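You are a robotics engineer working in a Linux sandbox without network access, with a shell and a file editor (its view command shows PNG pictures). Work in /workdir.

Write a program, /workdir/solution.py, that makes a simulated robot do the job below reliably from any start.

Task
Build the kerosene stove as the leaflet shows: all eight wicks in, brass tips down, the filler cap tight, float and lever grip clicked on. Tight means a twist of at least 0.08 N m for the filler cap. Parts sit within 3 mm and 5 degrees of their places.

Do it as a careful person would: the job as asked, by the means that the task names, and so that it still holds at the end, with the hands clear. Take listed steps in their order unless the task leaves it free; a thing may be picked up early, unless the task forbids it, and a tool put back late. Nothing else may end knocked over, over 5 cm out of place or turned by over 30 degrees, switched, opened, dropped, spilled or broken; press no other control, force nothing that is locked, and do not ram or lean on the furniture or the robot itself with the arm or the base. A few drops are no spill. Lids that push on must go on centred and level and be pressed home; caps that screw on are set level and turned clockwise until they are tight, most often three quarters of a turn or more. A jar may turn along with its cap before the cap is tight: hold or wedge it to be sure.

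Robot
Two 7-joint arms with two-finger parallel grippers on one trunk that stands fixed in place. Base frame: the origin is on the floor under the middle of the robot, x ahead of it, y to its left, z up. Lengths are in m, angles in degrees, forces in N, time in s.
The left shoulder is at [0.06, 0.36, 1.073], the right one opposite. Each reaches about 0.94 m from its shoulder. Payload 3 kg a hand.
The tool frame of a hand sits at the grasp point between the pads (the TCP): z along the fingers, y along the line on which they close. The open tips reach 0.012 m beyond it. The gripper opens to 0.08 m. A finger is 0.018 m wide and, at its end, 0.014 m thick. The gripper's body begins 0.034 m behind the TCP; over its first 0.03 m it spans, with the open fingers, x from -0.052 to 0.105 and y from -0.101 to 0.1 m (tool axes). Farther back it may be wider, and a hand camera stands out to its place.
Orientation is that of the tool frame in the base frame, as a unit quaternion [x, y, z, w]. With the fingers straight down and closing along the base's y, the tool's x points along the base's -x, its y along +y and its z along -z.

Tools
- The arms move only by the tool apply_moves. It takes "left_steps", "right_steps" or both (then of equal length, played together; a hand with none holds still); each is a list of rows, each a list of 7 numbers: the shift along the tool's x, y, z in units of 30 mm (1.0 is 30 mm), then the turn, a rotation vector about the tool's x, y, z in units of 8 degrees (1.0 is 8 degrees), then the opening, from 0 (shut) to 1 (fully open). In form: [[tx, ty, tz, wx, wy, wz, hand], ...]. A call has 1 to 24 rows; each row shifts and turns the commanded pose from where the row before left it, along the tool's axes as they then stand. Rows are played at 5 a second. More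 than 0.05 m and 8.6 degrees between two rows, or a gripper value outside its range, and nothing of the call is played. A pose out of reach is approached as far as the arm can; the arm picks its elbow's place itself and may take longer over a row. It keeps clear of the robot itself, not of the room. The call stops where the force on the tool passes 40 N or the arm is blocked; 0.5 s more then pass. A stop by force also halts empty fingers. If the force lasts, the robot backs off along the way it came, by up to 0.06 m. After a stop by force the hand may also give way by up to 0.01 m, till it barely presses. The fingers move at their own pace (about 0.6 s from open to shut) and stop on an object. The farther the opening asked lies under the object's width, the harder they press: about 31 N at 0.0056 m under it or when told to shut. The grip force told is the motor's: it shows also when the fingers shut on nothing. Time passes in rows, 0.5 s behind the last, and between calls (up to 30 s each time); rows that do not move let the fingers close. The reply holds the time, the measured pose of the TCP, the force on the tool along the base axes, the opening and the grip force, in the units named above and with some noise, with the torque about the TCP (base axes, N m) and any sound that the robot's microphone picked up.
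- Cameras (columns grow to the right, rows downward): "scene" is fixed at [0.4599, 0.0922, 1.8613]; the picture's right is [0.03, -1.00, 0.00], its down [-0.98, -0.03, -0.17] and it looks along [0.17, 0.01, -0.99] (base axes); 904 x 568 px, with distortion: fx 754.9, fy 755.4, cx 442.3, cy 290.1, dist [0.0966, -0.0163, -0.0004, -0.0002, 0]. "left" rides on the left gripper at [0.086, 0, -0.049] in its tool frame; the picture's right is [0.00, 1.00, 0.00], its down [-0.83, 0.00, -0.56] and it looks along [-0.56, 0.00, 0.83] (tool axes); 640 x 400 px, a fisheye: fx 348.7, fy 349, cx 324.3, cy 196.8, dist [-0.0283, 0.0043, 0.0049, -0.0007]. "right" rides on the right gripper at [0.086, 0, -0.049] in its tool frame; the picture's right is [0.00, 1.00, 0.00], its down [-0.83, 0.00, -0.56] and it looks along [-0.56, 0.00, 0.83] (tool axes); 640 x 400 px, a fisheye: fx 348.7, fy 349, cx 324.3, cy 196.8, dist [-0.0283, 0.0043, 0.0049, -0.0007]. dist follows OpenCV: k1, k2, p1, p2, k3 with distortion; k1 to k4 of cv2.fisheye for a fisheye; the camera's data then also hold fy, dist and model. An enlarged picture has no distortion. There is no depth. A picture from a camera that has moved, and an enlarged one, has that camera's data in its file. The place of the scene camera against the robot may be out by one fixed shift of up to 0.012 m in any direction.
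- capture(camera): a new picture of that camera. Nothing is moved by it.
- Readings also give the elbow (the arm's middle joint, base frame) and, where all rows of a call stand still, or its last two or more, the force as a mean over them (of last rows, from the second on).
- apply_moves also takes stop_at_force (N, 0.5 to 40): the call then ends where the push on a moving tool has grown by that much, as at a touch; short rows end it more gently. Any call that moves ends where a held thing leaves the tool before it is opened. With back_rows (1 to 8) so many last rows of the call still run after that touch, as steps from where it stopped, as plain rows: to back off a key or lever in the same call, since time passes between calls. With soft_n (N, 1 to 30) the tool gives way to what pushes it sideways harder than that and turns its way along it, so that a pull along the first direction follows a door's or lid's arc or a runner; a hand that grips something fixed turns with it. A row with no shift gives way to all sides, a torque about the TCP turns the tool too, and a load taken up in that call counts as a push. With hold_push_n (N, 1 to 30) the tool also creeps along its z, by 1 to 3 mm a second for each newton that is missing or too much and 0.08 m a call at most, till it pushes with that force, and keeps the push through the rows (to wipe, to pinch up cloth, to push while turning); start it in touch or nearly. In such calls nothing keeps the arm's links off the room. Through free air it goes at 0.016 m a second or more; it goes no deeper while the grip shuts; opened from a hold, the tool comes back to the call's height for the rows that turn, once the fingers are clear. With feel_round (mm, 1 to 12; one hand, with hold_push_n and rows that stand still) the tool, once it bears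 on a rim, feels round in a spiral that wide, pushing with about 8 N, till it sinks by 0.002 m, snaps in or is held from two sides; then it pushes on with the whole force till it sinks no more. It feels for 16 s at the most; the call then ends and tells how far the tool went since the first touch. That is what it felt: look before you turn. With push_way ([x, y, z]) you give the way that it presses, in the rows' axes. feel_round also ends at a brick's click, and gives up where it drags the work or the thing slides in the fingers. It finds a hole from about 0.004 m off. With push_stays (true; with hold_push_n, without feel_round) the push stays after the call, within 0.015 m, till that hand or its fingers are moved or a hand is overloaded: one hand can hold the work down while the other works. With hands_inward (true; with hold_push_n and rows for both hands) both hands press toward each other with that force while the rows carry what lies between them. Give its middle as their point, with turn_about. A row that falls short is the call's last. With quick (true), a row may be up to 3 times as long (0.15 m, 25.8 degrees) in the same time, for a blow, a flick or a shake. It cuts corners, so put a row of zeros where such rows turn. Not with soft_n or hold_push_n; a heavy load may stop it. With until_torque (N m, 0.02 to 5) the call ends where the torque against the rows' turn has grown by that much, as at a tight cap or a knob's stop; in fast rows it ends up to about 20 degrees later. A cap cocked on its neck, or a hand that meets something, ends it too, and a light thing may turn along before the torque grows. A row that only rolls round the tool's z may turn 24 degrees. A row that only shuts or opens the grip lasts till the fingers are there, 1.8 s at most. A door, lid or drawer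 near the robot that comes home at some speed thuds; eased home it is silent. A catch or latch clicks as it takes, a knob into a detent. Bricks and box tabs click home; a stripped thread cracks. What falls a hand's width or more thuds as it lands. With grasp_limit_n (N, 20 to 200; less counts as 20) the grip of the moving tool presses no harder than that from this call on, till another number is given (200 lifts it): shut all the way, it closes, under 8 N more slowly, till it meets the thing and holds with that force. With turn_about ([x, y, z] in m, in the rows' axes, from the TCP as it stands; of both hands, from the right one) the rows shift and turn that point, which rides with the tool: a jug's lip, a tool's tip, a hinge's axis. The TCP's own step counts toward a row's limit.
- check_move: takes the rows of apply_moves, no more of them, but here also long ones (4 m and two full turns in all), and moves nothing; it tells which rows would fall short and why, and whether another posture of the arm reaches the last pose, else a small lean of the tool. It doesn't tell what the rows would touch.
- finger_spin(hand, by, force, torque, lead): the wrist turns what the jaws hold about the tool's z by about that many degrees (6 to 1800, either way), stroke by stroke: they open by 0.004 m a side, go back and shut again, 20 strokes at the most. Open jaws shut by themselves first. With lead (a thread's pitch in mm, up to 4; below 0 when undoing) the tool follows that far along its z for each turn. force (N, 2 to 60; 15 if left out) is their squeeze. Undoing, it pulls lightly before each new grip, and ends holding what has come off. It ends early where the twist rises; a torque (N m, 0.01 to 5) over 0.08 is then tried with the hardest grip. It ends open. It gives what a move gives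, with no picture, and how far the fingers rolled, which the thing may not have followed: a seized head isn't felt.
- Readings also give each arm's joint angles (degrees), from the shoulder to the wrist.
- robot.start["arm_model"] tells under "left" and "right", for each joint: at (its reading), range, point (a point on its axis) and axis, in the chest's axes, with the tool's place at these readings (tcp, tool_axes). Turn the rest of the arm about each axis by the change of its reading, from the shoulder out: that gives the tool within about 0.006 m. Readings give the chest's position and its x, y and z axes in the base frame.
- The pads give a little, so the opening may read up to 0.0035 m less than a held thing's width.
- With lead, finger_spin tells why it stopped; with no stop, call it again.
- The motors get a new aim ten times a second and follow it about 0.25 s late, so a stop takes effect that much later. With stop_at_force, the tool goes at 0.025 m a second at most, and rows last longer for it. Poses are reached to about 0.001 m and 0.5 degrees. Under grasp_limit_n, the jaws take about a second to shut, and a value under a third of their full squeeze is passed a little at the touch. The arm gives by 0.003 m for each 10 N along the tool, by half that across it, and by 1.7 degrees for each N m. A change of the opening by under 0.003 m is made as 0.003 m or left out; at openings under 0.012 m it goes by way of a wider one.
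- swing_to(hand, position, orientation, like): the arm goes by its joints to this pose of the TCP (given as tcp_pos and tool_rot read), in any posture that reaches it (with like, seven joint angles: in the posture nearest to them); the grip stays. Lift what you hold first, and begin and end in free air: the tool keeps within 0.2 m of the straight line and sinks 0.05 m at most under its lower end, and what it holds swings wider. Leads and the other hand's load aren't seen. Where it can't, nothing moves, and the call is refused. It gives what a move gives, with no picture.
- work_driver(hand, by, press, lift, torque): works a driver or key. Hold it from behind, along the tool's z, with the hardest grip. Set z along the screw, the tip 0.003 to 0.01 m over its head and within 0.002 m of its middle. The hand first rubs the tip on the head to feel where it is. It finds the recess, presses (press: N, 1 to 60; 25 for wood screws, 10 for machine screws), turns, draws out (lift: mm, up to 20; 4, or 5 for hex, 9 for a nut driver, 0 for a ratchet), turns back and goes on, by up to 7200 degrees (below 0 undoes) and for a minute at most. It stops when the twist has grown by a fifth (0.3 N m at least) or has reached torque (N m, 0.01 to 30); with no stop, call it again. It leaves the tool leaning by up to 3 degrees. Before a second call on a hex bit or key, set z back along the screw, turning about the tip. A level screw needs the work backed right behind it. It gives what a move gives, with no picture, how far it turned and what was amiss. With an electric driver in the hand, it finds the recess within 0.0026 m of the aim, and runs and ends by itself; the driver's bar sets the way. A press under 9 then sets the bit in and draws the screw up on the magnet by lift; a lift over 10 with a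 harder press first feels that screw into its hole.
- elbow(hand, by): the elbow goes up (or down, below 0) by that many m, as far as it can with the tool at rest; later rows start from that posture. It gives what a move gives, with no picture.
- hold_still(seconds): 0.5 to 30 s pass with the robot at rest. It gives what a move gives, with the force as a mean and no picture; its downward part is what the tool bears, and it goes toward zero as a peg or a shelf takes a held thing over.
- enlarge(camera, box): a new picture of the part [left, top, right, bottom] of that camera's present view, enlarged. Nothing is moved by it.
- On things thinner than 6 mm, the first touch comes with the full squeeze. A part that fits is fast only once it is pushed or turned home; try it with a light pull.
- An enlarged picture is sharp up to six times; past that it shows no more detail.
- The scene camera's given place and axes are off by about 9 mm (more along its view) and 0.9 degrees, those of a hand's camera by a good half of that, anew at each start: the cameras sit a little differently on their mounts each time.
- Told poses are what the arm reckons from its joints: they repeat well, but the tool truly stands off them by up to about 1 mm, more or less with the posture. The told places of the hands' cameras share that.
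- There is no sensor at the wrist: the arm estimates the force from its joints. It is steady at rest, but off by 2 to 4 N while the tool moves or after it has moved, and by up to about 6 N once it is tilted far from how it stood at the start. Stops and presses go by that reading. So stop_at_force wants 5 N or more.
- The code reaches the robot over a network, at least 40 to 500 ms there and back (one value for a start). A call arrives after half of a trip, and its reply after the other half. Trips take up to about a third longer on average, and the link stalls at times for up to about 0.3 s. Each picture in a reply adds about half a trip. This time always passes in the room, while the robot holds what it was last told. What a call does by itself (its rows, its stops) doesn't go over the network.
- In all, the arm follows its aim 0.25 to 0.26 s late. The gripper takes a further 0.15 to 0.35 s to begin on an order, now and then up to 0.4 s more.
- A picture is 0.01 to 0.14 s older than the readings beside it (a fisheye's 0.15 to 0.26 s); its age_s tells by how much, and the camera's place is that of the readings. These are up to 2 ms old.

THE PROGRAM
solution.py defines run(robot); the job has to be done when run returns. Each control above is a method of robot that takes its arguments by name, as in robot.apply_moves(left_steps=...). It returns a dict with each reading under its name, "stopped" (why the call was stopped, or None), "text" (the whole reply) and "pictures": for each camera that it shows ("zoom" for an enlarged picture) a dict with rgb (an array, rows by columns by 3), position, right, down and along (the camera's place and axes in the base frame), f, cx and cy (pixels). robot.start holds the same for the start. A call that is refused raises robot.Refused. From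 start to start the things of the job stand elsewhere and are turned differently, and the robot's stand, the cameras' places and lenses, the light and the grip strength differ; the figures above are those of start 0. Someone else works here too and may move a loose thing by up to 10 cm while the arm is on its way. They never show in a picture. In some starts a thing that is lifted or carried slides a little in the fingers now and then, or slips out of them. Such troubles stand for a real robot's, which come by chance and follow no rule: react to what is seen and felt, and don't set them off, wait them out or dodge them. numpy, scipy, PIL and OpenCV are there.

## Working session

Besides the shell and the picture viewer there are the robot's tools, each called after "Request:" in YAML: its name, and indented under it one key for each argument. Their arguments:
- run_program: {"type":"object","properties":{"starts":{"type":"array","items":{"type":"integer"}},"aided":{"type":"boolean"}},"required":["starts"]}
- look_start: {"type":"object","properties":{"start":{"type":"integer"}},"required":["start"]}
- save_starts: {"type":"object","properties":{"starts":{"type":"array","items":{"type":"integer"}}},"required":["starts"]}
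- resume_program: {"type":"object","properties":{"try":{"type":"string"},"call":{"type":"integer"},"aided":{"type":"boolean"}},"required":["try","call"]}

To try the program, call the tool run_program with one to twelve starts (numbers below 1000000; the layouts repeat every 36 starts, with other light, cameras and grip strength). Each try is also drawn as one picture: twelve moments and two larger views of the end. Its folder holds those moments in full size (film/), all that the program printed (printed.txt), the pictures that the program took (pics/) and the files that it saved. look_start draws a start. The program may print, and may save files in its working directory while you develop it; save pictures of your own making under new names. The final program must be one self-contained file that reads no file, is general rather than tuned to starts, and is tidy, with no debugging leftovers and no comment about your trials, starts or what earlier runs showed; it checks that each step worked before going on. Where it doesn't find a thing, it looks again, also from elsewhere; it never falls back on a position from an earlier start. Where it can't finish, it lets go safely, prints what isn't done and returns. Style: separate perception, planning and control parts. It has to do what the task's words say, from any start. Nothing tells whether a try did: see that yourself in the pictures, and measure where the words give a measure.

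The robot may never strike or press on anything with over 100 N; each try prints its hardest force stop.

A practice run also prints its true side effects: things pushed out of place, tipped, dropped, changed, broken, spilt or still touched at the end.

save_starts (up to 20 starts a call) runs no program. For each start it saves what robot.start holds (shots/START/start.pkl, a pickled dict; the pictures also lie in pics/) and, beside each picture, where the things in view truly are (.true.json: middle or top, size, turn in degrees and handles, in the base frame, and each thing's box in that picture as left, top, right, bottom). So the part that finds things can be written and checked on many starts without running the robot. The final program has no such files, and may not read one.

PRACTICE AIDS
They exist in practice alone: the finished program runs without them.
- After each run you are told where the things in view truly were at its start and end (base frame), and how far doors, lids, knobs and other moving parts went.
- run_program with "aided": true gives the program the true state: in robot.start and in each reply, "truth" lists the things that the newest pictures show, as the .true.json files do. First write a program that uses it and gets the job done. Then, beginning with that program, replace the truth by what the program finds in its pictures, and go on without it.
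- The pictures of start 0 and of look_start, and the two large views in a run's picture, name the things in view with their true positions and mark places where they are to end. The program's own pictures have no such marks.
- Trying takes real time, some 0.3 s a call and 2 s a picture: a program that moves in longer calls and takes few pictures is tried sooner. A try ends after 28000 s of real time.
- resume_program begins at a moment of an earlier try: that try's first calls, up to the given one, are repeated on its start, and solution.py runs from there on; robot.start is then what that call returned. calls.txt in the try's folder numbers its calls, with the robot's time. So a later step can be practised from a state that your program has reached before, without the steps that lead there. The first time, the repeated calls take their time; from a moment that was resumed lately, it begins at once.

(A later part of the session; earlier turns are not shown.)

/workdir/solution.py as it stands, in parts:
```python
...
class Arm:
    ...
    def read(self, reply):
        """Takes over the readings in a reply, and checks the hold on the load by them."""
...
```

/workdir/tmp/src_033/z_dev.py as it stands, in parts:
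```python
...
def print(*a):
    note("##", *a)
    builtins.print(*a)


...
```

Request:
run_program:
  starts: [2033,2034,2035,2036,2037,2038,2039,2040,2041,2042,2043,2044]

```text
start 2033: the program ran to its end; ended at 1189 s after 959 calls; force stops 0; side effects: none; picture: runs/033_start2033/film.png
truly, at the start (base frame, m): stove wick middle [0.621, 0.282, 0.797], turned -90.0 degrees; stove wick middle [0.659, 0.282, 0.797], turned -90.0 degrees; stove wick middle [0.621, 0.244, 0.797], turned -90.0 degrees; stove wick middle [0.659, 0.244, 0.797], turned -90.0 degrees; stove wick middle [0.621, 0.206, 0.797], turned -90.0 degrees; stove wick middle [0.659, 0.206, 0.797], turned -90.0 degrees; stove wick middle [0.621, 0.168, 0.797], turned -90.0 degrees; stove wick middle [0.659, 0.168, 0.797], turned -90.0 degrees; inner sleeve middle [0.691, -0.185, 0.796], turned -118.0 degrees; outer sleeve middle [0.82, -0.17, 0.794], turned -90.0 degrees; heat jacket middle [0.81, -0.33, 0.792], turned -90.0 degrees; flame plate middle [0.68, -0.375, 0.761], turned -148.0 degrees; pot stand middle [0.804, 0.337, 0.821], turned 91.0 degrees; filler cap middle [0.57, 0.156, 0.758], turned -90.0 degrees; oil float middle [0.644, -0.007, 0.762], turned 170.0 degrees; lever grip middle [0.587, 0.057, 0.762], turned 140.0 degrees
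truly, at the end (base frame, m): stove wick middle [0.751, 0.036, 0.805], turned -161.0 degrees; stove wick middle [0.828, 0.003, 0.805], turned -109.0 degrees; stove wick middle [0.773, 0.059, 0.805], turned -48.0 degrees; stove wick middle [0.806, -0.019, 0.805], turned -149.0 degrees; stove wick middle [0.806, 0.059, 0.805], turned -150.0 degrees; stove wick middle [0.773, -0.018, 0.805], turned 170.0 degrees; stove wick middle [0.829, 0.036, 0.805], turned 170.0 degrees; stove wick middle [0.751, 0.004, 0.805], turned -49.0 degrees; inner sleeve middle [0.79, 0.02, 0.868], turned -87.0 degrees; outer sleeve middle [0.79, 0.021, 0.859], turned -130.0 degrees; heat jacket middle [0.79, 0.019, 0.85], turned -49.0 degrees; flame plate middle [0.791, 0.019, 0.917], turned -59.0 degrees; pot stand middle [0.79, 0.02, 0.873], turned 30.0 degrees; filler cap middle [0.706, 0.02, 0.811], turned -117.0 degrees; oil float middle [0.831, -0.053, 0.819], turned -124.0 degrees; lever grip middle [0.847, 0.118, 0.82], turned 100.0 degrees
The filler cap goes no farther under a twist of 0.21 N m.
Planning anew: the flame plate has shifted
The stove is built.

start 2034: the program ran to its end; ended at 1232 s after 953 calls; force stops 0; side effects: none; picture: runs/033_start2034/film.png
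truly, at the start (base frame, m): stove wick middle [0.571, 0.132, 0.797], turned -90.0 degrees; stove wick middle [0.609, 0.132, 0.797], turned -90.0 degrees; stove wick middle [0.571, 0.094, 0.797], turned -90.0 degrees; stove wick middle [0.609, 0.094, 0.797], turned -90.0 degrees; stove wick middle [0.571, 0.056, 0.797], turned -90.0 degrees; stove wick middle [0.609, 0.056, 0.797], turned -90.0 degrees; stove wick middle [0.571, 0.018, 0.797], turned -90.0 degrees; stove wick middle [0.609, 0.018, 0.797], turned -90.0 degrees; inner sleeve middle [0.669, -0.324, 0.796], turned -89.0 degrees; outer sleeve middle [0.77, -0.32, 0.794], turned -90.0 degrees; heat jacket middle [0.76, -0.48, 0.792], turned -90.0 degrees; flame plate middle [0.604, -0.443, 0.761], turned -160.0 degrees; pot stand middle [0.753, 0.135, 0.821], turned -90.0 degrees; filler cap middle [0.553, -0.257, 0.758], turned -98.0 degrees; oil float middle [0.59, -0.21, 0.765], turned -90.0 degrees; lever grip middle [0.496, -0.028, 0.751], turned 90.0 degrees
truly, at the end (base frame, m): stove wick middle [0.7, -0.114, 0.805], turned -90.0 degrees; stove wick middle [0.778, -0.146, 0.805], turned -100.0 degrees; stove wick middle [0.723, -0.091, 0.805], turned -91.0 degrees; stove wick middle [0.756, -0.168, 0.805], turned -91.0 degrees; stove wick middle [0.755, -0.091, 0.805], turned -91.0 degrees; stove wick middle [0.724, -0.168, 0.805], turned -103.0 degrees; stove wick middle [0.778, -0.114, 0.805], turned -71.0 degrees; stove wick middle [0.701, -0.145, 0.805], turned -92.0 degrees; inner sleeve middle [0.74, -0.13, 0.868], turned -49.0 degrees; outer sleeve middle [0.739, -0.131, 0.859], turned -89.0 degrees; heat jacket middle [0.739, -0.13, 0.85], turned -40.0 degrees; flame plate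 middle [0.74, -0.13, 0.917], turned -100.0 degrees; pot stand middle [0.739, -0.129, 0.873], turned -90.0 degrees; filler cap middle [0.655, -0.13, 0.811], turned -75.0 degrees; oil float middle [0.781, -0.203, 0.819], turned -124.0 degrees; lever grip middle [0.796, -0.031, 0.82], turned 179.0 degrees
The filler cap goes no farther under a twist of 0.14 N m.
The stove is built.

start 2035: the program ran to its end; ended at 1382 s after 980 calls; force stops 0; side effects: none; picture: runs/033_start2035/film.png
truly, at the start (base frame, m): stove wick middle [0.621, 0.332, 0.797], turned -90.0 degrees; stove wick middle [0.659, 0.332, 0.797], turned -90.0 degrees; stove wick middle [0.621, 0.294, 0.797], turned -90.0 degrees; stove wick middle [0.659, 0.294, 0.797], turned -90.0 degrees; stove wick middle [0.621, 0.256, 0.797], turned -90.0 degrees; stove wick middle [0.659, 0.256, 0.797], turned -90.0 degrees; stove wick middle [0.621, 0.218, 0.797], turned -90.0 degrees; stove wick middle [0.659, 0.218, 0.797], turned -90.0 degrees; inner sleeve middle [0.602, -0.059, 0.796], turned 155.0 degrees; outer sleeve middle [0.849, -0.139, 0.794], turned 81.0 degrees; heat jacket middle [0.81, -0.28, 0.792], turned -90.0 degrees; flame plate middle [0.62, -0.279, 0.761], turned -100.0 degrees; pot stand middle [0.861, 0.404, 0.817], turned 22.0 degrees; filler cap middle [0.643, -0.157, 0.758], turned 49.0 degrees; oil float middle [0.651, 0.015, 0.762], turned -25.0 degrees; lever grip middle [0.711, -0.156, 0.762], turned -28.0 degrees
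truly, at the end (base frame, m): stove wick middle [0.751, 0.086, 0.805], turned -90.0 degrees; stove wick middle [0.829, 0.054, 0.805], turned -170.0 degrees; stove wick middle [0.773, 0.109, 0.805], turned -50.0 degrees; stove wick middle [0.806, 0.032, 0.805], turned 91.0 degrees; stove wick middle [0.806, 0.109, 0.805], turned -30.0 degrees; stove wick middle [0.773, 0.032, 0.805], turned -109.0 degrees; stove wick middle [0.829, 0.087, 0.805], turned -130.0 degrees; stove wick middle [0.751, 0.054, 0.805], turned -60.0 degrees; inner sleeve middle [0.79, 0.07, 0.868], turned -74.0 degrees; outer sleeve middle [0.79, 0.071, 0.859], turned 102.0 degrees; heat jacket middle [0.789, 0.07, 0.85], turned -20.0 degrees; flame plate middle [0.791, 0.07, 0.917], turned 100.0 degrees; pot stand middle [0.789, 0.071, 0.873], turned -90.0 degrees; filler cap middle [0.706, 0.071, 0.811], turned 119.0 degrees; oil float middle [0.832, -0.003, 0.819], turned -116.0 degrees; lever grip middle [0.847, 0.169, 0.82], turned -17.0 degrees
The filler cap goes no farther under a twist of 0.17 N m.
The stove is built.

start 2036: the program ran to its end; ended at 1455 s after 940 calls; force stops 0; side effects: none; picture: runs/033_start2036/film.png
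truly, at the start (base frame, m): stove wick middle [0.621, 0.282, 0.797], turned -90.0 degrees; stove wick middle [0.659, 0.282, 0.797], turned -90.0 degrees; stove wick middle [0.621, 0.244, 0.797], turned -90.0 degrees; stove wick middle [0.659, 0.244, 0.797], turned -90.0 degrees; stove wick middle [0.621, 0.206, 0.797], turned -90.0 degrees; stove wick middle [0.659, 0.206, 0.797], turned -90.0 degrees; stove wick middle [0.621, 0.168, 0.797], turned -90.0 degrees; stove wick middle [0.659, 0.168, 0.797], turned -90.0 degrees; inner sleeve middle [0.614, -0.12, 0.796], turned 135.0 degrees; outer sleeve middle [0.82, -0.17, 0.794], turned -90.0 degrees; heat jacket middle [0.789, -0.363, 0.792], turned -90.0 degrees; flame plate middle [0.644, -0.348, 0.761], turned 150.0 degrees; pot stand middle [0.792, 0.381, 0.821], turned -180.0 degrees; filler cap middle [0.598, -0.006, 0.758], turned 20.0 degrees; oil float middle [0.663, 0.022, 0.762], turned -73.0 degrees; lever grip middle [0.792, 0.163, 0.762], turned -116.0 degrees
truly, at the end (base frame, m): stove wick middle [0.75, 0.038, 0.805], turned -101.0 degrees; stove wick middle [0.828, 0.004, 0.805], turned -160.0 degrees; stove wick middle [0.774, 0.06, 0.805], turned -152.0 degrees; stove wick middle [0.805, -0.018, 0.805], turned -150.0 degrees; stove wick middle [0.805, 0.059, 0.805], turned -151.0 degrees; stove wick middle [0.772, -0.018, 0.805], turned -150.0 degrees; stove wick middle [0.828, 0.037, 0.805], turned 169.0 degrees; stove wick middle [0.75, 0.005, 0.805], turned -140.0 degrees; inner sleeve middle [0.789, 0.021, 0.868], turned 134.0 degrees; outer sleeve middle [0.789, 0.021, 0.859], turned -70.0 degrees; heat jacket middle [0.79, 0.021, 0.85], turned -31.0 degrees; flame plate middle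 [0.79, 0.022, 0.917], turned 79.0 degrees; pot stand middle [0.789, 0.021, 0.873], turned 149.0 degrees; filler cap middle [0.705, 0.022, 0.811], turned 58.0 degrees; oil float middle [0.83, -0.052, 0.819], turned -152.0 degrees; lever grip middle [0.848, 0.119, 0.82], turned -73.0 degrees
The filler cap goes no farther under a twist of 0.15 N m.
The stove is built.

start 2037: the program ran to its end; ended at 1284 s after 966 calls; force stops 0; side effects: none; picture: runs/033_start2037/film.png
truly, at the start (base frame, m): stove wick middle [0.621, 0.282, 0.797], turned -90.0 degrees; stove wick middle [0.659, 0.282, 0.797], turned -90.0 degrees; stove wick middle [0.621, 0.244, 0.797], turned -90.0 degrees; stove wick middle [0.659, 0.244, 0.797], turned -90.0 degrees; stove wick middle [0.621, 0.206, 0.797], turned -90.0 degrees; stove wick middle [0.659, 0.206, 0.797], turned -90.0 degrees; stove wick middle [0.621, 0.168, 0.797], turned -90.0 degrees; stove wick middle [0.659, 0.168, 0.797], turned -90.0 degrees; inner sleeve middle [0.577, -0.216, 0.796], turned 80.0 degrees; outer sleeve middle [0.848, -0.189, 0.794], turned -173.0 degrees; heat jacket middle [0.806, -0.381, 0.792], turned 40.0 degrees; flame plate middle [0.631, -0.321, 0.761], turned -68.0 degrees; pot stand middle [0.776, 0.354, 0.821], turned -83.0 degrees; filler cap middle [0.807, 0.206, 0.758], turned -83.0 degrees; oil float middle [0.644, -0.07, 0.762], turned -53.0 degrees; lever grip middle [0.731, -0.113, 0.762], turned -13.0 degrees
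truly, at the end (base frame, m): stove wick middle [0.751, 0.037, 0.805], turned -60.0 degrees; stove wick middle [0.829, 0.004, 0.805], turned -160.0 degrees; stove wick middle [0.774, 0.059, 0.805], turned -41.0 degrees; stove wick middle [0.805, -0.019, 0.805], turned 90.0 degrees; stove wick middle [0.806, 0.059, 0.805], turned -140.0 degrees; stove wick middle [0.774, -0.018, 0.805], turned -20.0 degrees; stove wick middle [0.828, 0.035, 0.805], turned 166.0 degrees; stove wick middle [0.752, 0.004, 0.805], turned -140.0 degrees; inner sleeve middle [0.79, 0.02, 0.868], turned 109.0 degrees; outer sleeve middle [0.79, 0.021, 0.859], turned -153.0 degrees; heat jacket middle [0.791, 0.02, 0.85], turned 89.0 degrees; flame plate middle [0.79, 0.021, 0.917], turned -128.0 degrees; pot stand middle [0.79, 0.02, 0.873], turned -90.0 degrees; filler cap middle [0.706, 0.021, 0.811], turned -22.0 degrees; oil float middle [0.831, -0.053, 0.819], turned -108.0 degrees; lever grip middle [0.847, 0.118, 0.82], turned -109.0 degrees
The filler cap goes no farther under a twist of 0.17 N m.
The stove is built.

start 2038: the program ran to its end; ended at 1345 s after 954 calls; force stops 0; side effects: none; picture: runs/033_start2038/film.png
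truly, at the start (base frame, m): stove wick middle [0.471, 0.332, 0.797], turned -90.0 degrees; stove wick middle [0.509, 0.332, 0.797], turned -90.0 degrees; stove wick middle [0.471, 0.294, 0.797], turned -90.0 degrees; stove wick middle [0.509, 0.294, 0.797], turned -90.0 degrees; stove wick middle [0.471, 0.256, 0.797], turned -90.0 degrees; stove wick middle [0.509, 0.256, 0.797], turned -90.0 degrees; stove wick middle [0.471, 0.218, 0.797], turned -90.0 degrees; stove wick middle [0.509, 0.218, 0.797], turned -90.0 degrees; inner sleeve middle [0.51, -0.1, 0.796], turned -90.0 degrees; outer sleeve middle [0.67, -0.12, 0.794], turned -90.0 degrees; heat jacket middle [0.646, -0.277, 0.792], turned 180.0 degrees; flame plate middle [0.446, -0.27, 0.761], turned -40.0 degrees; pot stand middle [0.667, 0.423, 0.821], turned -81.0 degrees; filler cap middle [0.408, 0.248, 0.755], turned 77.0 degrees; oil float middle [0.507, 0.008, 0.762], turned -84.0 degrees; lever grip middle [0.443, -0.169, 0.762], turned 120.0 degrees
truly, at the end (base frame, m): stove wick middle [0.602, 0.087, 0.805], turned -80.0 degrees; stove wick middle [0.679, 0.054, 0.805], turned -161.0 degrees; stove wick middle [0.624, 0.11, 0.805], turned -71.0 degrees; stove wick middle [0.656, 0.031, 0.805], turned -60.0 degrees; stove wick middle [0.657, 0.109, 0.805], turned -90.0 degrees; stove wick middle [0.623, 0.032, 0.805], turned -91.0 degrees; stove wick middle [0.679, 0.087, 0.805], turned -91.0 degrees; stove wick middle [0.602, 0.055, 0.805], turned -90.0 degrees; inner sleeve middle [0.64, 0.07, 0.868], turned 0.0 degrees; outer sleeve middle [0.64, 0.07, 0.859], turned -51.0 degrees; heat jacket middle [0.641, 0.07, 0.85], turned -121.0 degrees; flame plate middle [0.64, 0.07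, 0.917], turned 20.0 degrees; pot stand middle [0.64, 0.07, 0.873], turned -90.0 degrees; filler cap middle [0.556, 0.071, 0.811], turned -126.0 degrees; oil float middle [0.682, -0.003, 0.819], turned -61.0 degrees; lever grip middle [0.698, 0.169, 0.82], turned 170.0 degrees
The filler cap goes no farther under a twist of 0.18 N m.
The stove is built.

start 2039: the program ran to its end; ended at 1128 s after 888 calls; force stops 0; side effects: none; picture: runs/033_start2039/film.png
truly, at the start (base frame, m): stove wick middle [0.621, 0.232, 0.797], turned -90.0 degrees; stove wick middle [0.659, 0.232, 0.797], turned -90.0 degrees; stove wick middle [0.621, 0.194, 0.797], turned -90.0 degrees; stove wick middle [0.659, 0.194, 0.797], turned -90.0 degrees; stove wick middle [0.621, 0.156, 0.797], turned -90.0 degrees; stove wick middle [0.659, 0.156, 0.797], turned -90.0 degrees; stove wick middle [0.621, 0.118, 0.797], turned -90.0 degrees; stove wick middle [0.659, 0.118, 0.797], turned -90.0 degrees; inner sleeve middle [0.637, -0.268, 0.796], turned -27.0 degrees; outer sleeve middle [0.821, -0.245, 0.794], turned 75.0 degrees; heat jacket middle [0.78, -0.414, 0.792], turned 1.0 degrees; flame plate middle [0.633, -0.375, 0.761], turned 10.0 degrees; pot stand middle [0.834, 0.309, 0.821], turned -1.0 degrees; filler cap middle [0.57, 0.122, 0.758], turned -3.0 degrees; oil float middle [0.655, -0.08, 0.762], turned -81.0 degrees; lever grip middle [0.571, -0.058, 0.762], turned -62.0 degrees
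truly, at the end (base frame, m): stove wick middle [0.751, -0.013, 0.805], turned -77.0 degrees; stove wick middle [0.828, -0.046, 0.805], turned -110.0 degrees; stove wick middle [0.774, 0.008, 0.805], turned -100.0 degrees; stove wick middle [0.805, -0.069, 0.805], turned -109.0 degrees; stove wick middle [0.805, 0.009, 0.805], turned -161.0 degrees; stove wick middle [0.773, -0.068, 0.805], turned -120.0 degrees; stove wick middle [0.828, -0.013, 0.805], turned -173.0 degrees; stove wick middle [0.751, -0.046, 0.805], turned -106.0 degrees; inner sleeve middle [0.789, -0.03, 0.868], turned 33.0 degrees; outer sleeve middle [0.789, -0.03, 0.859], turned 54.0 degrees; heat jacket middle [0.789, -0.031, 0.85], turned 1.0 degrees; flame plate middle [0.79, -0.03, 0.917], turned 120.0 degrees; pot stand middle [0.789, -0.03, 0.873], turned -90.0 degrees; filler cap middle [0.706, -0.03, 0.811], turned -15.0 degrees; oil float middle [0.832, -0.103, 0.819], turned -141.0 degrees; lever grip middle [0.847, 0.069, 0.82], turned -127.0 degrees
The filler cap goes no farther under a twist of 0.14 N m.
The stove is built.

start 2040: the program ran to its end; ended at 1385 s after 1039 calls; force stops 0; side effects: none; picture: runs/033_start2040/film.png
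truly, at the start (base frame, m): stove wick middle [0.521, 0.132, 0.797], turned -90.0 degrees; stove wick middle [0.559, 0.132, 0.797], turned -90.0 degrees; stove wick middle [0.521, 0.094, 0.797], turned -90.0 degrees; stove wick middle [0.559, 0.094, 0.797], turned -90.0 degrees; stove wick middle [0.521, 0.056, 0.797], turned -90.0 degrees; stove wick middle [0.559, 0.056, 0.797], turned -90.0 degrees; stove wick middle [0.521, 0.018, 0.797], turned -90.0 degrees; stove wick middle [0.559, 0.018, 0.797], turned -90.0 degrees; inner sleeve middle [0.483, -0.137, 0.796], turned -113.0 degrees; outer sleeve middle [0.729, -0.36, 0.794], turned 96.0 degrees; heat jacket middle [0.738, -0.534, 0.792], turned -103.0 degrees; flame plate middle [0.556, -0.476, 0.761], turned 162.0 degrees; pot stand middle [0.702, 0.248, 0.817], turned 105.0 degrees; filler cap middle [0.459, 0.041, 0.755], turned 60.0 degrees; oil float middle [0.558, -0.055, 0.762], turned -158.0 degrees; lever grip middle [0.551, -0.31, 0.762], turned 109.0 degrees
truly, at the end (base frame, m): stove wick middle [0.652, -0.115, 0.805], turned -101.0 degrees; stove wick middle [0.73, -0.146, 0.805], turned -104.0 degrees; stove wick middle [0.674, -0.092, 0.805], turned -99.0 degrees; stove wick middle [0.707, -0.169, 0.805], turned -100.0 degrees; stove wick middle [0.706, -0.092, 0.805], turned -90.0 degrees; stove wick middle [0.675, -0.169, 0.805], turned -103.0 degrees; stove wick middle [0.729, -0.114, 0.805], turned -79.0 degrees; stove wick middle [0.652, -0.147, 0.805], turned -99.0 degrees; inner sleeve middle [0.691, -0.131, 0.868], turned -103.0 degrees; outer sleeve middle [0.691, -0.131, 0.859], turned 137.0 degrees; heat jacket middle [0.691, -0.131, 0.85], turned -41.0 degrees; flame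 plate middle [0.692, -0.131, 0.917], turned -137.0 degrees; pot stand middle [0.691, -0.13, 0.873], turned 30.0 degrees; filler cap middle [0.607, -0.131, 0.811], turned -149.0 degrees; oil float middle [0.733, -0.203, 0.819], turned 85.0 degrees; lever grip middle [0.747, -0.032, 0.82], turned 105.0 degrees
Taking stock: the float is not where it was left
The filler cap goes no farther under a twist of 0.23 N m.
The stove is built.

start 2041: the program ran to its end; ended at 1039 s after 850 calls; force stops 0; side effects: none; picture: runs/033_start2041/film.png
truly, at the start (base frame, m): stove wick middle [0.521, 0.182, 0.797], turned -90.0 degrees; stove wick middle [0.559, 0.182, 0.797], turned -90.0 degrees; stove wick middle [0.521, 0.144, 0.797], turned -90.0 degrees; stove wick middle [0.559, 0.144, 0.797], turned -90.0 degrees; stove wick middle [0.521, 0.106, 0.797], turned -90.0 degrees; stove wick middle [0.559, 0.106, 0.797], turned -90.0 degrees; stove wick middle [0.521, 0.068, 0.797], turned -90.0 degrees; stove wick middle [0.559, 0.068, 0.797], turned -90.0 degrees; inner sleeve middle [0.604, -0.289, 0.796], turned -4.0 degrees; outer sleeve middle [0.72, -0.27, 0.794], turned -90.0 degrees; heat jacket middle [0.734, -0.457, 0.792], turned -87.0 degrees; flame plate middle [0.502, -0.375, 0.761], turned 2.0 degrees; pot stand middle [0.7, 0.261, 0.821], turned -7.0 degrees; filler cap middle [0.454, 0.069, 0.753], turned -158.0 degrees; oil float middle [0.54, -0.16, 0.765], turned -90.0 degrees; lever grip middle [0.495, -0.222, 0.762], turned 143.0 degrees
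truly, at the end (base frame, m): stove wick middle [0.651, -0.063, 0.805], turned -131.0 degrees; stove wick middle [0.728, -0.096, 0.805], turned -139.0 degrees; stove wick middle [0.674, -0.041, 0.805], turned -121.0 degrees; stove wick middle [0.705, -0.118, 0.805], turned -131.0 degrees; stove wick middle [0.707, -0.041, 0.805], turned -90.0 degrees; stove wick middle [0.673, -0.118, 0.805], turned -130.0 degrees; stove wick middle [0.729, -0.064, 0.805], turned -131.0 degrees; stove wick middle [0.651, -0.095, 0.805], turned -120.0 degrees; inner sleeve middle [0.689, -0.08, 0.868], turned 45.0 degrees; outer sleeve middle [0.69, -0.079, 0.859], turned -90.0 degrees; heat jacket middle [0.689, -0.079, 0.85], turned -29.0 degrees; flame plate middle [0.689, -0.08, 0.917], turned 81.0 degrees; pot stand middle [0.69, -0.079, 0.873], turned -91.0 degrees; filler cap middle [0.606, -0.079, 0.811], turned -1.0 degrees; oil float middle [0.731, -0.153, 0.819], turned -65.0 degrees; lever grip middle [0.747, 0.019, 0.82], turned -177.0 degrees
The filler cap goes no farther under a twist of 0.18 N m.
The stove is built.

start 2042: the program ran to its end; ended at 1611 s after 1029 calls; force stops 0; side effects: none; picture: runs/033_start2042/film.png
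truly, at the start (base frame, m): stove wick middle [0.471, 0.132, 0.797], turned -90.0 degrees; stove wick middle [0.509, 0.132, 0.797], turned -90.0 degrees; stove wick middle [0.471, 0.094, 0.797], turned -90.0 degrees; stove wick middle [0.509, 0.094, 0.797], turned -90.0 degrees; stove wick middle [0.471, 0.056, 0.797], turned -90.0 degrees; stove wick middle [0.509, 0.056, 0.797], turned -90.0 degrees; stove wick middle [0.471, 0.018, 0.797], turned -90.0 degrees; stove wick middle [0.509, 0.018, 0.797], turned -90.0 degrees; inner sleeve middle [0.477, -0.293, 0.796], turned -23.0 degrees; outer sleeve middle [0.672, -0.365, 0.794], turned 35.0 degrees; heat jacket middle [0.656, -0.52, 0.792], turned -1.0 degrees; flame plate middle [0.479, -0.506, 0.761], turned -125.0 degrees; pot stand middle [0.625, 0.195, 0.821], turned -87.0 degrees; filler cap middle [0.407, -0.088, 0.754], turned -74.0 degrees; oil float middle [0.49, -0.21, 0.765], turned -90.0 degrees; lever grip middle [0.541, 0.058, 0.762], turned 10.0 degrees
truly, at the end (base frame, m): stove wick middle [0.602, -0.114, 0.805], turned -141.0 degrees; stove wick middle [0.679, -0.146, 0.805], turned -141.0 degrees; stove wick middle [0.624, -0.091, 0.805], turned -130.0 degrees; stove wick middle [0.656, -0.169, 0.805], turned -141.0 degrees; stove wick middle [0.657, -0.091, 0.805], turned -131.0 degrees; stove wick middle [0.624, -0.168, 0.805], turned -131.0 degrees; stove wick middle [0.678, -0.114, 0.805], turned -111.0 degrees; stove wick middle [0.601, -0.145, 0.805], turned -121.0 degrees; inner sleeve middle [0.64, -0.129, 0.868], turned 27.0 degrees; outer sleeve middle [0.64, -0.129, 0.859], turned 34.0 degrees; heat jacket middle [0.64, -0.129, 0.85], turned 9.0 degrees; flame plate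 middle [0.64, -0.129, 0.917], turned -117.0 degrees; pot stand middle [0.64, -0.129, 0.873], turned -91.0 degrees; filler cap middle [0.556, -0.129, 0.811], turned 125.0 degrees; oil float middle [0.681, -0.203, 0.819], turned -145.0 degrees; lever grip middle [0.698, -0.031, 0.82], turned 75.0 degrees
The filler cap goes no farther under a twist of 0.19 N m.
Planning anew: the wick has shifted
Planning anew: the wick has shifted
The stove is built.

start 2043: the program ran to its end; ended at 1215 s after 953 calls; force stops 0; side effects: none; picture: runs/033_start2043/film.png
truly, at the start (base frame, m): stove wick middle [0.521, 0.182, 0.797], turned -90.0 degrees; stove wick middle [0.559, 0.182, 0.797], turned -90.0 degrees; stove wick middle [0.521, 0.144, 0.797], turned -90.0 degrees; stove wick middle [0.559, 0.144, 0.797], turned -90.0 degrees; stove wick middle [0.521, 0.106, 0.797], turned -90.0 degrees; stove wick middle [0.559, 0.106, 0.797], turned -90.0 degrees; stove wick middle [0.521, 0.068, 0.797], turned -90.0 degrees; stove wick middle [0.559, 0.068, 0.797], turned -90.0 degrees; inner sleeve middle [0.472, -0.268, 0.796], turned -171.0 degrees; outer sleeve middle [0.72, -0.27, 0.794], turned -90.0 degrees; heat jacket middle [0.71, -0.43, 0.792], turned -90.0 degrees; flame plate middle [0.573, -0.433, 0.761], turned 23.0 degrees; pot stand middle [0.706, 0.265, 0.821], turned 13.0 degrees; filler cap middle [0.488, -0.073, 0.758], turned 86.0 degrees; oil float middle [0.555, -0.076, 0.762], turned -136.0 degrees; lever grip middle [0.487, -0.136, 0.762], turned -6.0 degrees
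truly, at the end (base frame, m): stove wick middle [0.651, -0.063, 0.805], turned -131.0 degrees; stove wick middle [0.728, -0.096, 0.805], turned -91.0 degrees; stove wick middle [0.673, -0.04, 0.805], turned -120.0 degrees; stove wick middle [0.706, -0.119, 0.805], turned -90.0 degrees; stove wick middle [0.706, -0.041, 0.805], turned -121.0 degrees; stove wick middle [0.673, -0.118, 0.805], turned -90.0 degrees; stove wick middle [0.728, -0.064, 0.805], turned -130.0 degrees; stove wick middle [0.651, -0.096, 0.805], turned -120.0 degrees; inner sleeve middle [0.69, -0.08, 0.868], turned -152.0 degrees; outer sleeve middle [0.689, -0.08, 0.859], turned -89.0 degrees; heat jacket middle [0.689, -0.08, 0.85], turned -42.0 degrees; flame plate middle [0.69, -0.079, 0.917], turned 91.0 degrees; pot stand middle [0.689, -0.079, 0.873], turned 29.0 degrees; filler cap middle [0.606, -0.079, 0.811], turned 40.0 degrees; oil float middle [0.731, -0.153, 0.819], turned -63.0 degrees; lever grip middle [0.747, 0.019, 0.82], turned -7.0 degrees
Planning anew: the float has shifted
The filler cap goes no farther under a twist of 0.22 N m.
The stove is built.

start 2044: the program ran to its end; ended at 1290 s after 978 calls; force stops 0; side effects: none; picture: runs/033_start2044/film.png
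truly, at the start (base frame, m): stove wick middle [0.621, 0.282, 0.797], turned -90.0 degrees; stove wick middle [0.659, 0.282, 0.797], turned -90.0 degrees; stove wick middle [0.621, 0.244, 0.797], turned -90.0 degrees; stove wick middle [0.659, 0.244, 0.797], turned -90.0 degrees; stove wick middle [0.621, 0.206, 0.797], turned -90.0 degrees; stove wick middle [0.659, 0.206, 0.797], turned -90.0 degrees; stove wick middle [0.621, 0.168, 0.797], turned -90.0 degrees; stove wick middle [0.659, 0.168, 0.797], turned -90.0 degrees; inner sleeve middle [0.638, -0.16, 0.796], turned -63.0 degrees; outer sleeve middle [0.849, -0.184, 0.794], turned 171.0 degrees; heat jacket middle [0.817, -0.376, 0.792], turned 82.0 degrees; flame plate middle [0.602, -0.288, 0.761], turned -142.0 degrees; pot stand middle [0.801, 0.319, 0.821], turned 157.0 degrees; filler cap middle [0.559, -0.03, 0.755], turned -155.0 degrees; oil float middle [0.651, 0.059, 0.762], turned 179.0 degrees; lever grip middle [0.614, 0.103, 0.762], turned -70.0 degrees
truly, at the end (base frame, m): stove wick middle [0.751, 0.035, 0.805], turned -167.0 degrees; stove wick middle [0.829, 0.003, 0.805], turned -150.0 degrees; stove wick middle [0.774, 0.058, 0.805], turned -151.0 degrees; stove wick middle [0.806, -0.02, 0.805], turned -149.0 degrees; stove wick middle [0.806, 0.057, 0.805], turned -147.0 degrees; stove wick middle [0.774, -0.019, 0.805], turned -180.0 degrees; stove wick middle [0.829, 0.035, 0.805], turned 169.0 degrees; stove wick middle [0.752, 0.003, 0.805], turned -140.0 degrees; inner sleeve middle [0.79, 0.019, 0.868], turned -48.0 degrees; outer sleeve middle [0.789, 0.019, 0.859], turned 172.0 degrees; heat jacket middle [0.79, 0.019, 0.85], turned 81.0 degrees; flame plate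 middle [0.79, 0.02, 0.917], turned -22.0 degrees; pot stand middle [0.79, 0.019, 0.873], turned 150.0 degrees; filler cap middle [0.706, 0.019, 0.811], turned -11.0 degrees; oil float middle [0.832, -0.054, 0.819], turned -131.0 degrees; lever grip middle [0.847, 0.118, 0.82], turned -140.0 degrees
The filler cap goes no farther under a twist of 0.26 N m.
Taking stock: the inner sleeve is no longer where it was
The stove is built.
```

```bash
cd /workdir; cmp solution.py tmp/solution_033.py && echo same; ls runs/033_start2040 runs/033_start2040/film; head -5 runs/033_start2040/calls.txt | cut -c1-250; for d in runs/033_start*; do echo "$d: $(grep -ciE 'thud|crack|left the tool' $d/calls.txt) $(grep -ciE 'stopped' $d/calls.txt)"; done
```

```text
same
runs/033_start2040:
calls.txt
film
film.png
pics
printed.txt
solution.py

runs/033_start2040/film:
00_0s.png
01_38s.png
02_103s.png
03_162s.png
04_235s.png
05_325s.png
06_512s.png
07_702s.png
08_914s.png
09_1067s.png
10_1248s.png
11_1385s.png
1 2.7 s apply_moves
2 4.5 s swing_to
3 4.6 s check_move
4 7.0 s apply_moves
5 8.1 s hold_still
runs/033_start2033: 0 0
runs/033_start2034: 0 0
runs/033_start2035: 0 0
runs/033_start2036: 0 0
runs/033_start2037: 0 0
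runs/033_start2038: 0 0
runs/033_start2039: 0 0
runs/033_start2040: 0 0
runs/033_start2041: 0 0
runs/033_start2042: 0 0
runs/033_start2043: 0 0
runs/033_start2044: 0 0
```

View /workdir/runs/033_start2040/film.png

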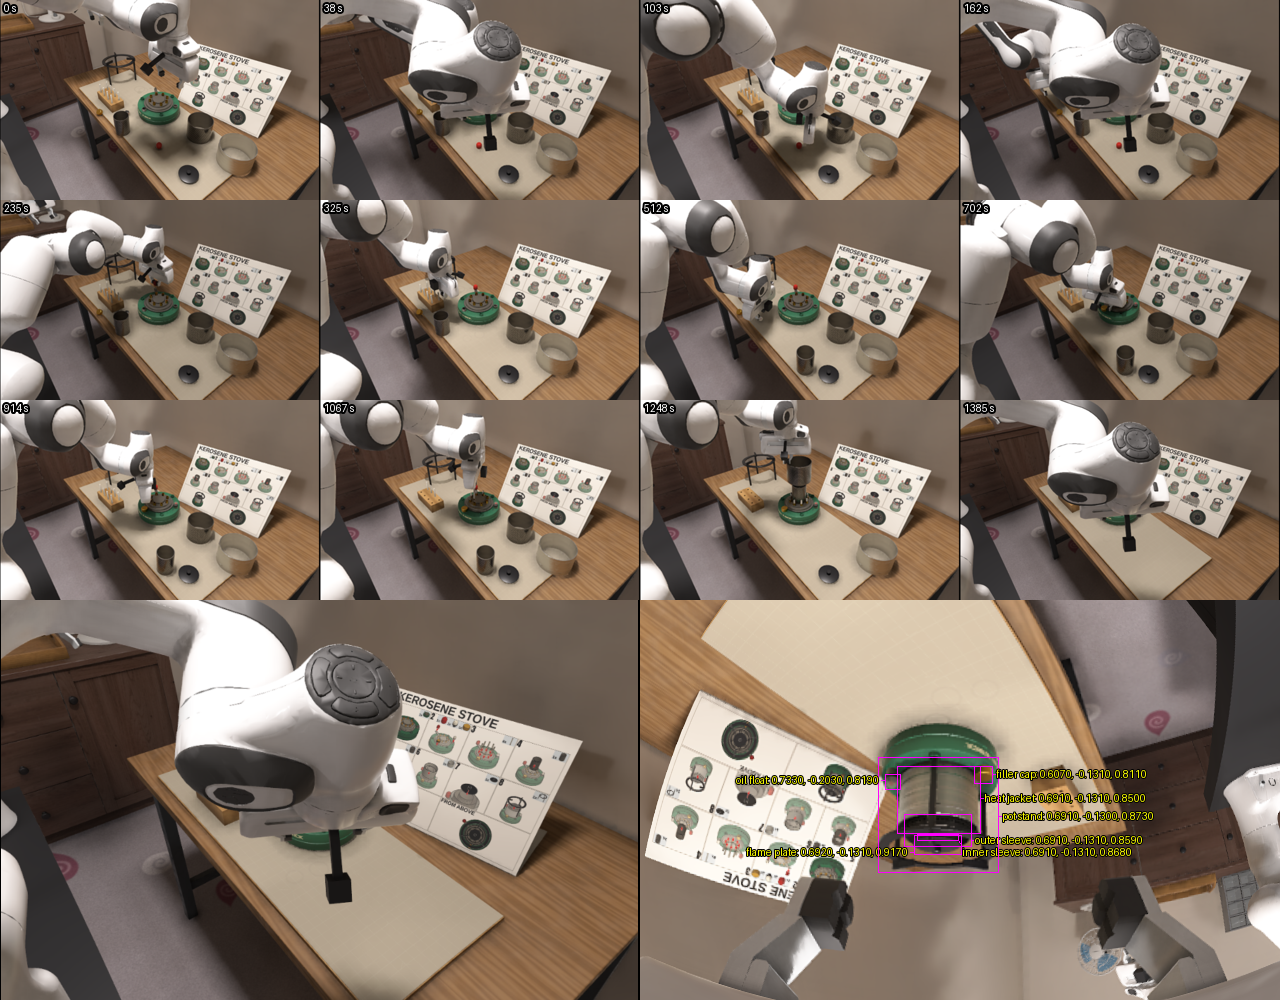

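```bash
cd /workdir && python - <<'E'
from PIL import Image, ImageDraw
import glob
fs=sorted(glob.glob('runs/033_start*/film.png'))
W,H=480,300
m=Image.new('RGB',(W*4,H*3))
for i,f in enumerate(fs):
    im=Image.open(f).convert('RGB').crop((640,600,1280,1000)).resize((W,H))
    ImageDraw.Draw(im).text((4,4),f.split('/')[1],fill=(255,0,0))
    m.paste(im,(i%4*W,i//4*H))
m.save('tmp/ends_033.png')
# zoom pictures of 2040 round the float's handling
import os,re
t={int(l.split()[0]):float(l.split()[1]) for l in open('runs/033_start2040/calls.txt') if l[0].isdigit()}
ps=[p for p in sorted(glob.glob('runs/033_start2040/pics/*_zoom.png'),key=lambda p:int(os.path.basename(p).split('_')[0]))]
sel=[(p,t.get(int(os.path.basename(p).split('_')[0]),0)) for p in ps]
sel=[(p,s) for p,s in sel if 245<s<520]
print(len(sel))
S=200;C=9
m=Image.new('RGB',(S*C,S*((len(sel)+C-1)//C)))
for i,(p,s) in enumerate(sel):
    im=Image.open(p).convert('RGB').resize((S,S))
    ImageDraw.Draw(im).text((3,3),f"{os.path.basename(p)[:4]} {s:.0f}s",fill=(255,0,0))
    m.paste(im,(i%C*S,i//C*S))
m.save('tmp/float_2040.png')
E
```

```text
30
```

View /workdir/tmp/ends_033.png

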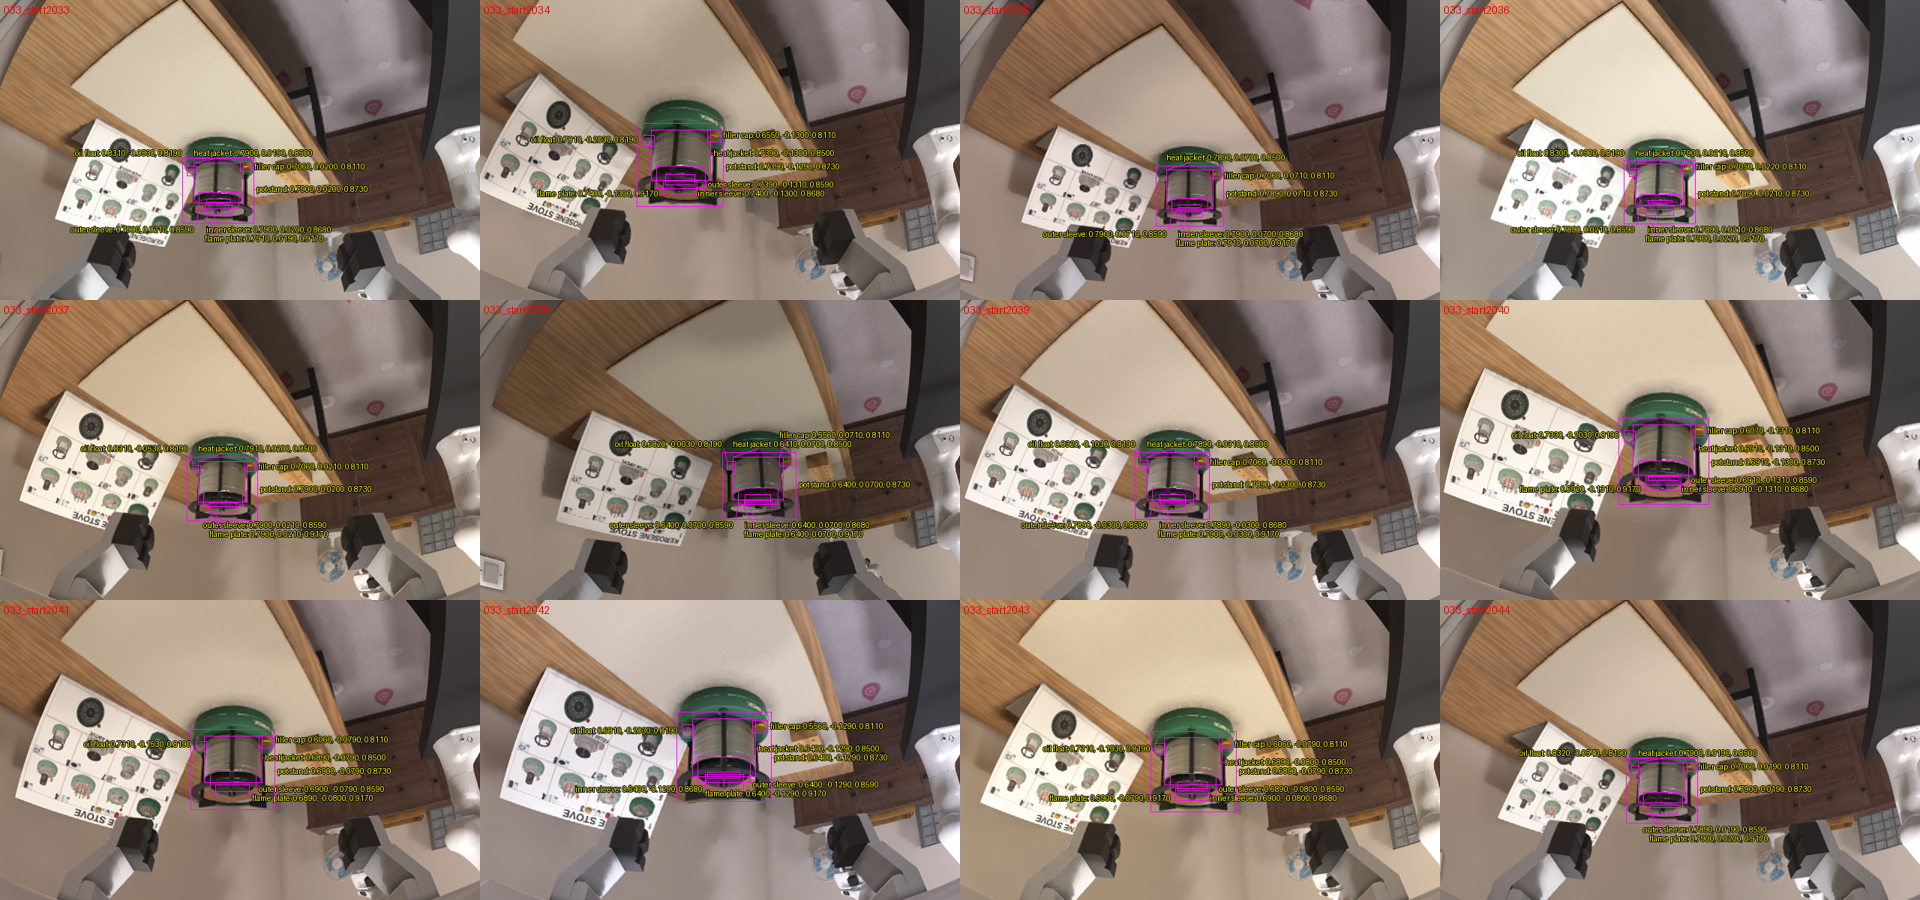

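View /workdir/tmp/float_2040.png

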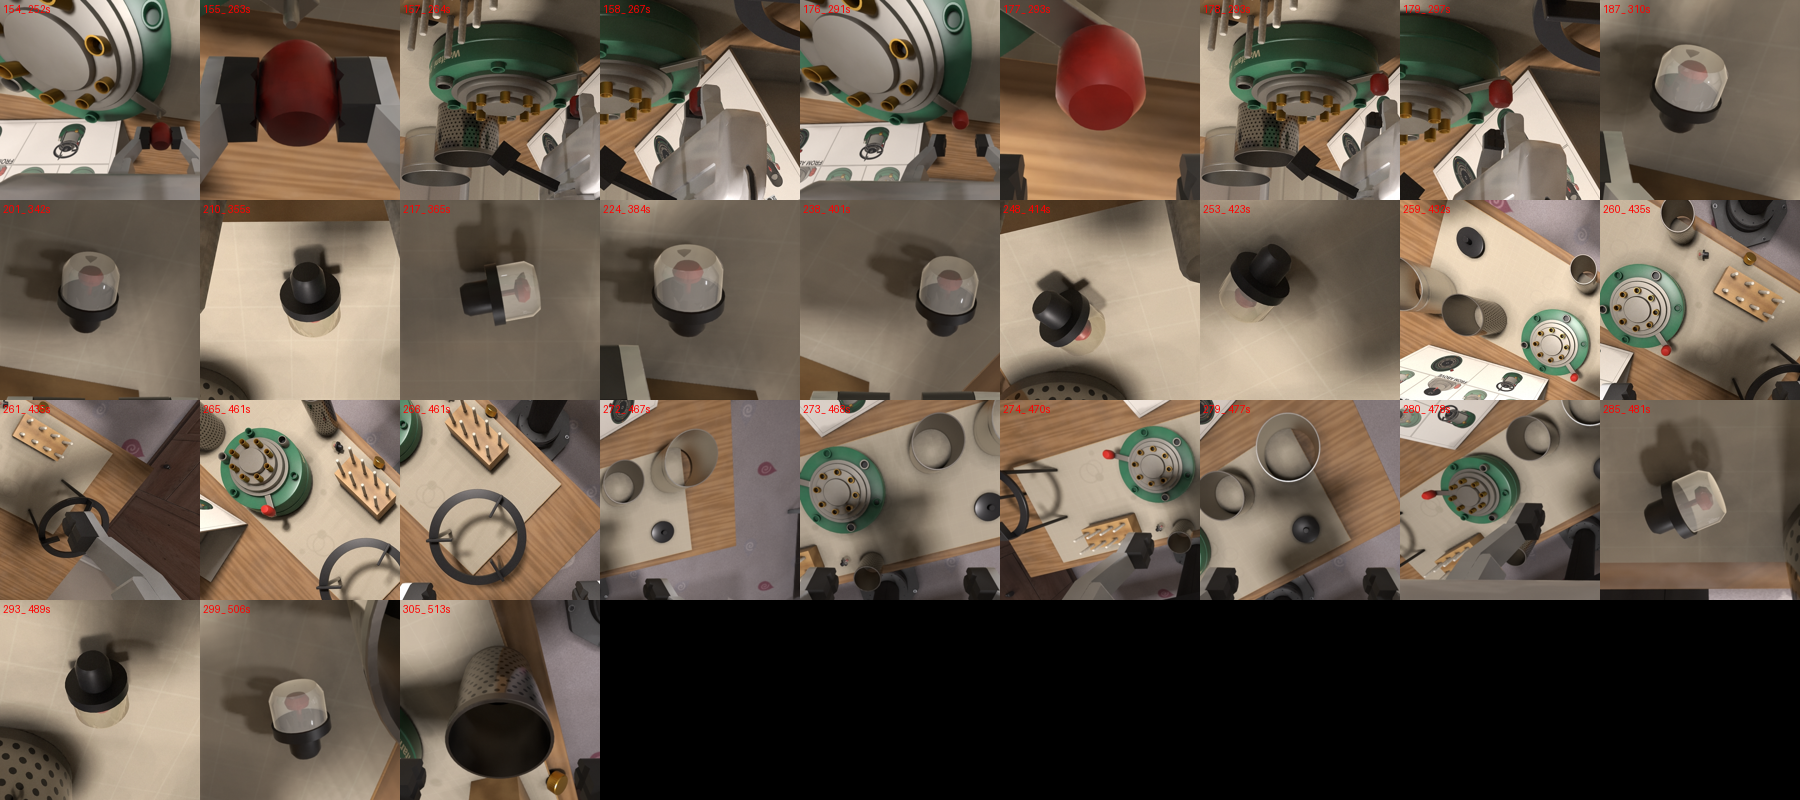

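```bash
cd /workdir && cmp solution.py runs/033_start2044/solution.py && echo "identical to the tested file"; grep -nE "open\(|pickle|truth|DBG|import os|TODO|trial|debug" solution.py; grep -nE "^# [A-Z]|print\(" solution.py; grep -nE "#.*(start|run[s ]|earlier|tried)" solution.py; python - <<'E'
import ast,re
s=open('/workdir/solution.py').read()
names=[n.name for n in ast.walk(ast.parse(s)) if isinstance(n,(ast.FunctionDef,ast.ClassDef))]
print('unused:',[n for n in names if not n.startswith('__') and len(re.findall(r'\b'+n+r'\b',s))<2])
E
cat runs/033_start20*/printed.txt | sort | uniq -c | sort -rn
```

```text
identical to the tested file
24:# Geometry
315:# The things: their shapes (mm), their seats on the tank and where to hold them
419:# Perception
1007:# Planning
1523:# Control
2069:                    print(f"The {part.name} goes no farther under a twist of {risen:.2f} N m.")
2196:                print(f"Planning anew: {reason}")
2198:                print(f"Taking stock: {reason}")
2207:        print("Not done: " + ", ".join(self.missing()) if self.missing() else "The stove is built.")
unused: []
     12 The stove is built.
      2 The filler cap goes no farther under a twist of 0.18 N m.
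      2 The filler cap goes no farther under a twist of 0.17 N m.
      2 The filler cap goes no farther under a twist of 0.14 N m.
      2 Planning anew: the wick has shifted
      1 The filler cap goes no farther under a twist of 0.26 N m.
      1 The filler cap goes no farther under a twist of 0.23 N m.
      1 The filler cap goes no farther under a twist of 0.22 N m.
      1 The filler cap goes no farther under a twist of 0.21 N m.
      1 The filler cap goes no farther under a twist of 0.19 N m.
      1 The filler cap goes no farther under a twist of 0.15 N m.
      1 Taking stock: the inner sleeve is no longer where it was
      1 Taking stock: the float is not where it was left
      1 Planning anew: the float has shifted
      1 Planning anew: the flame plate has shifted
```

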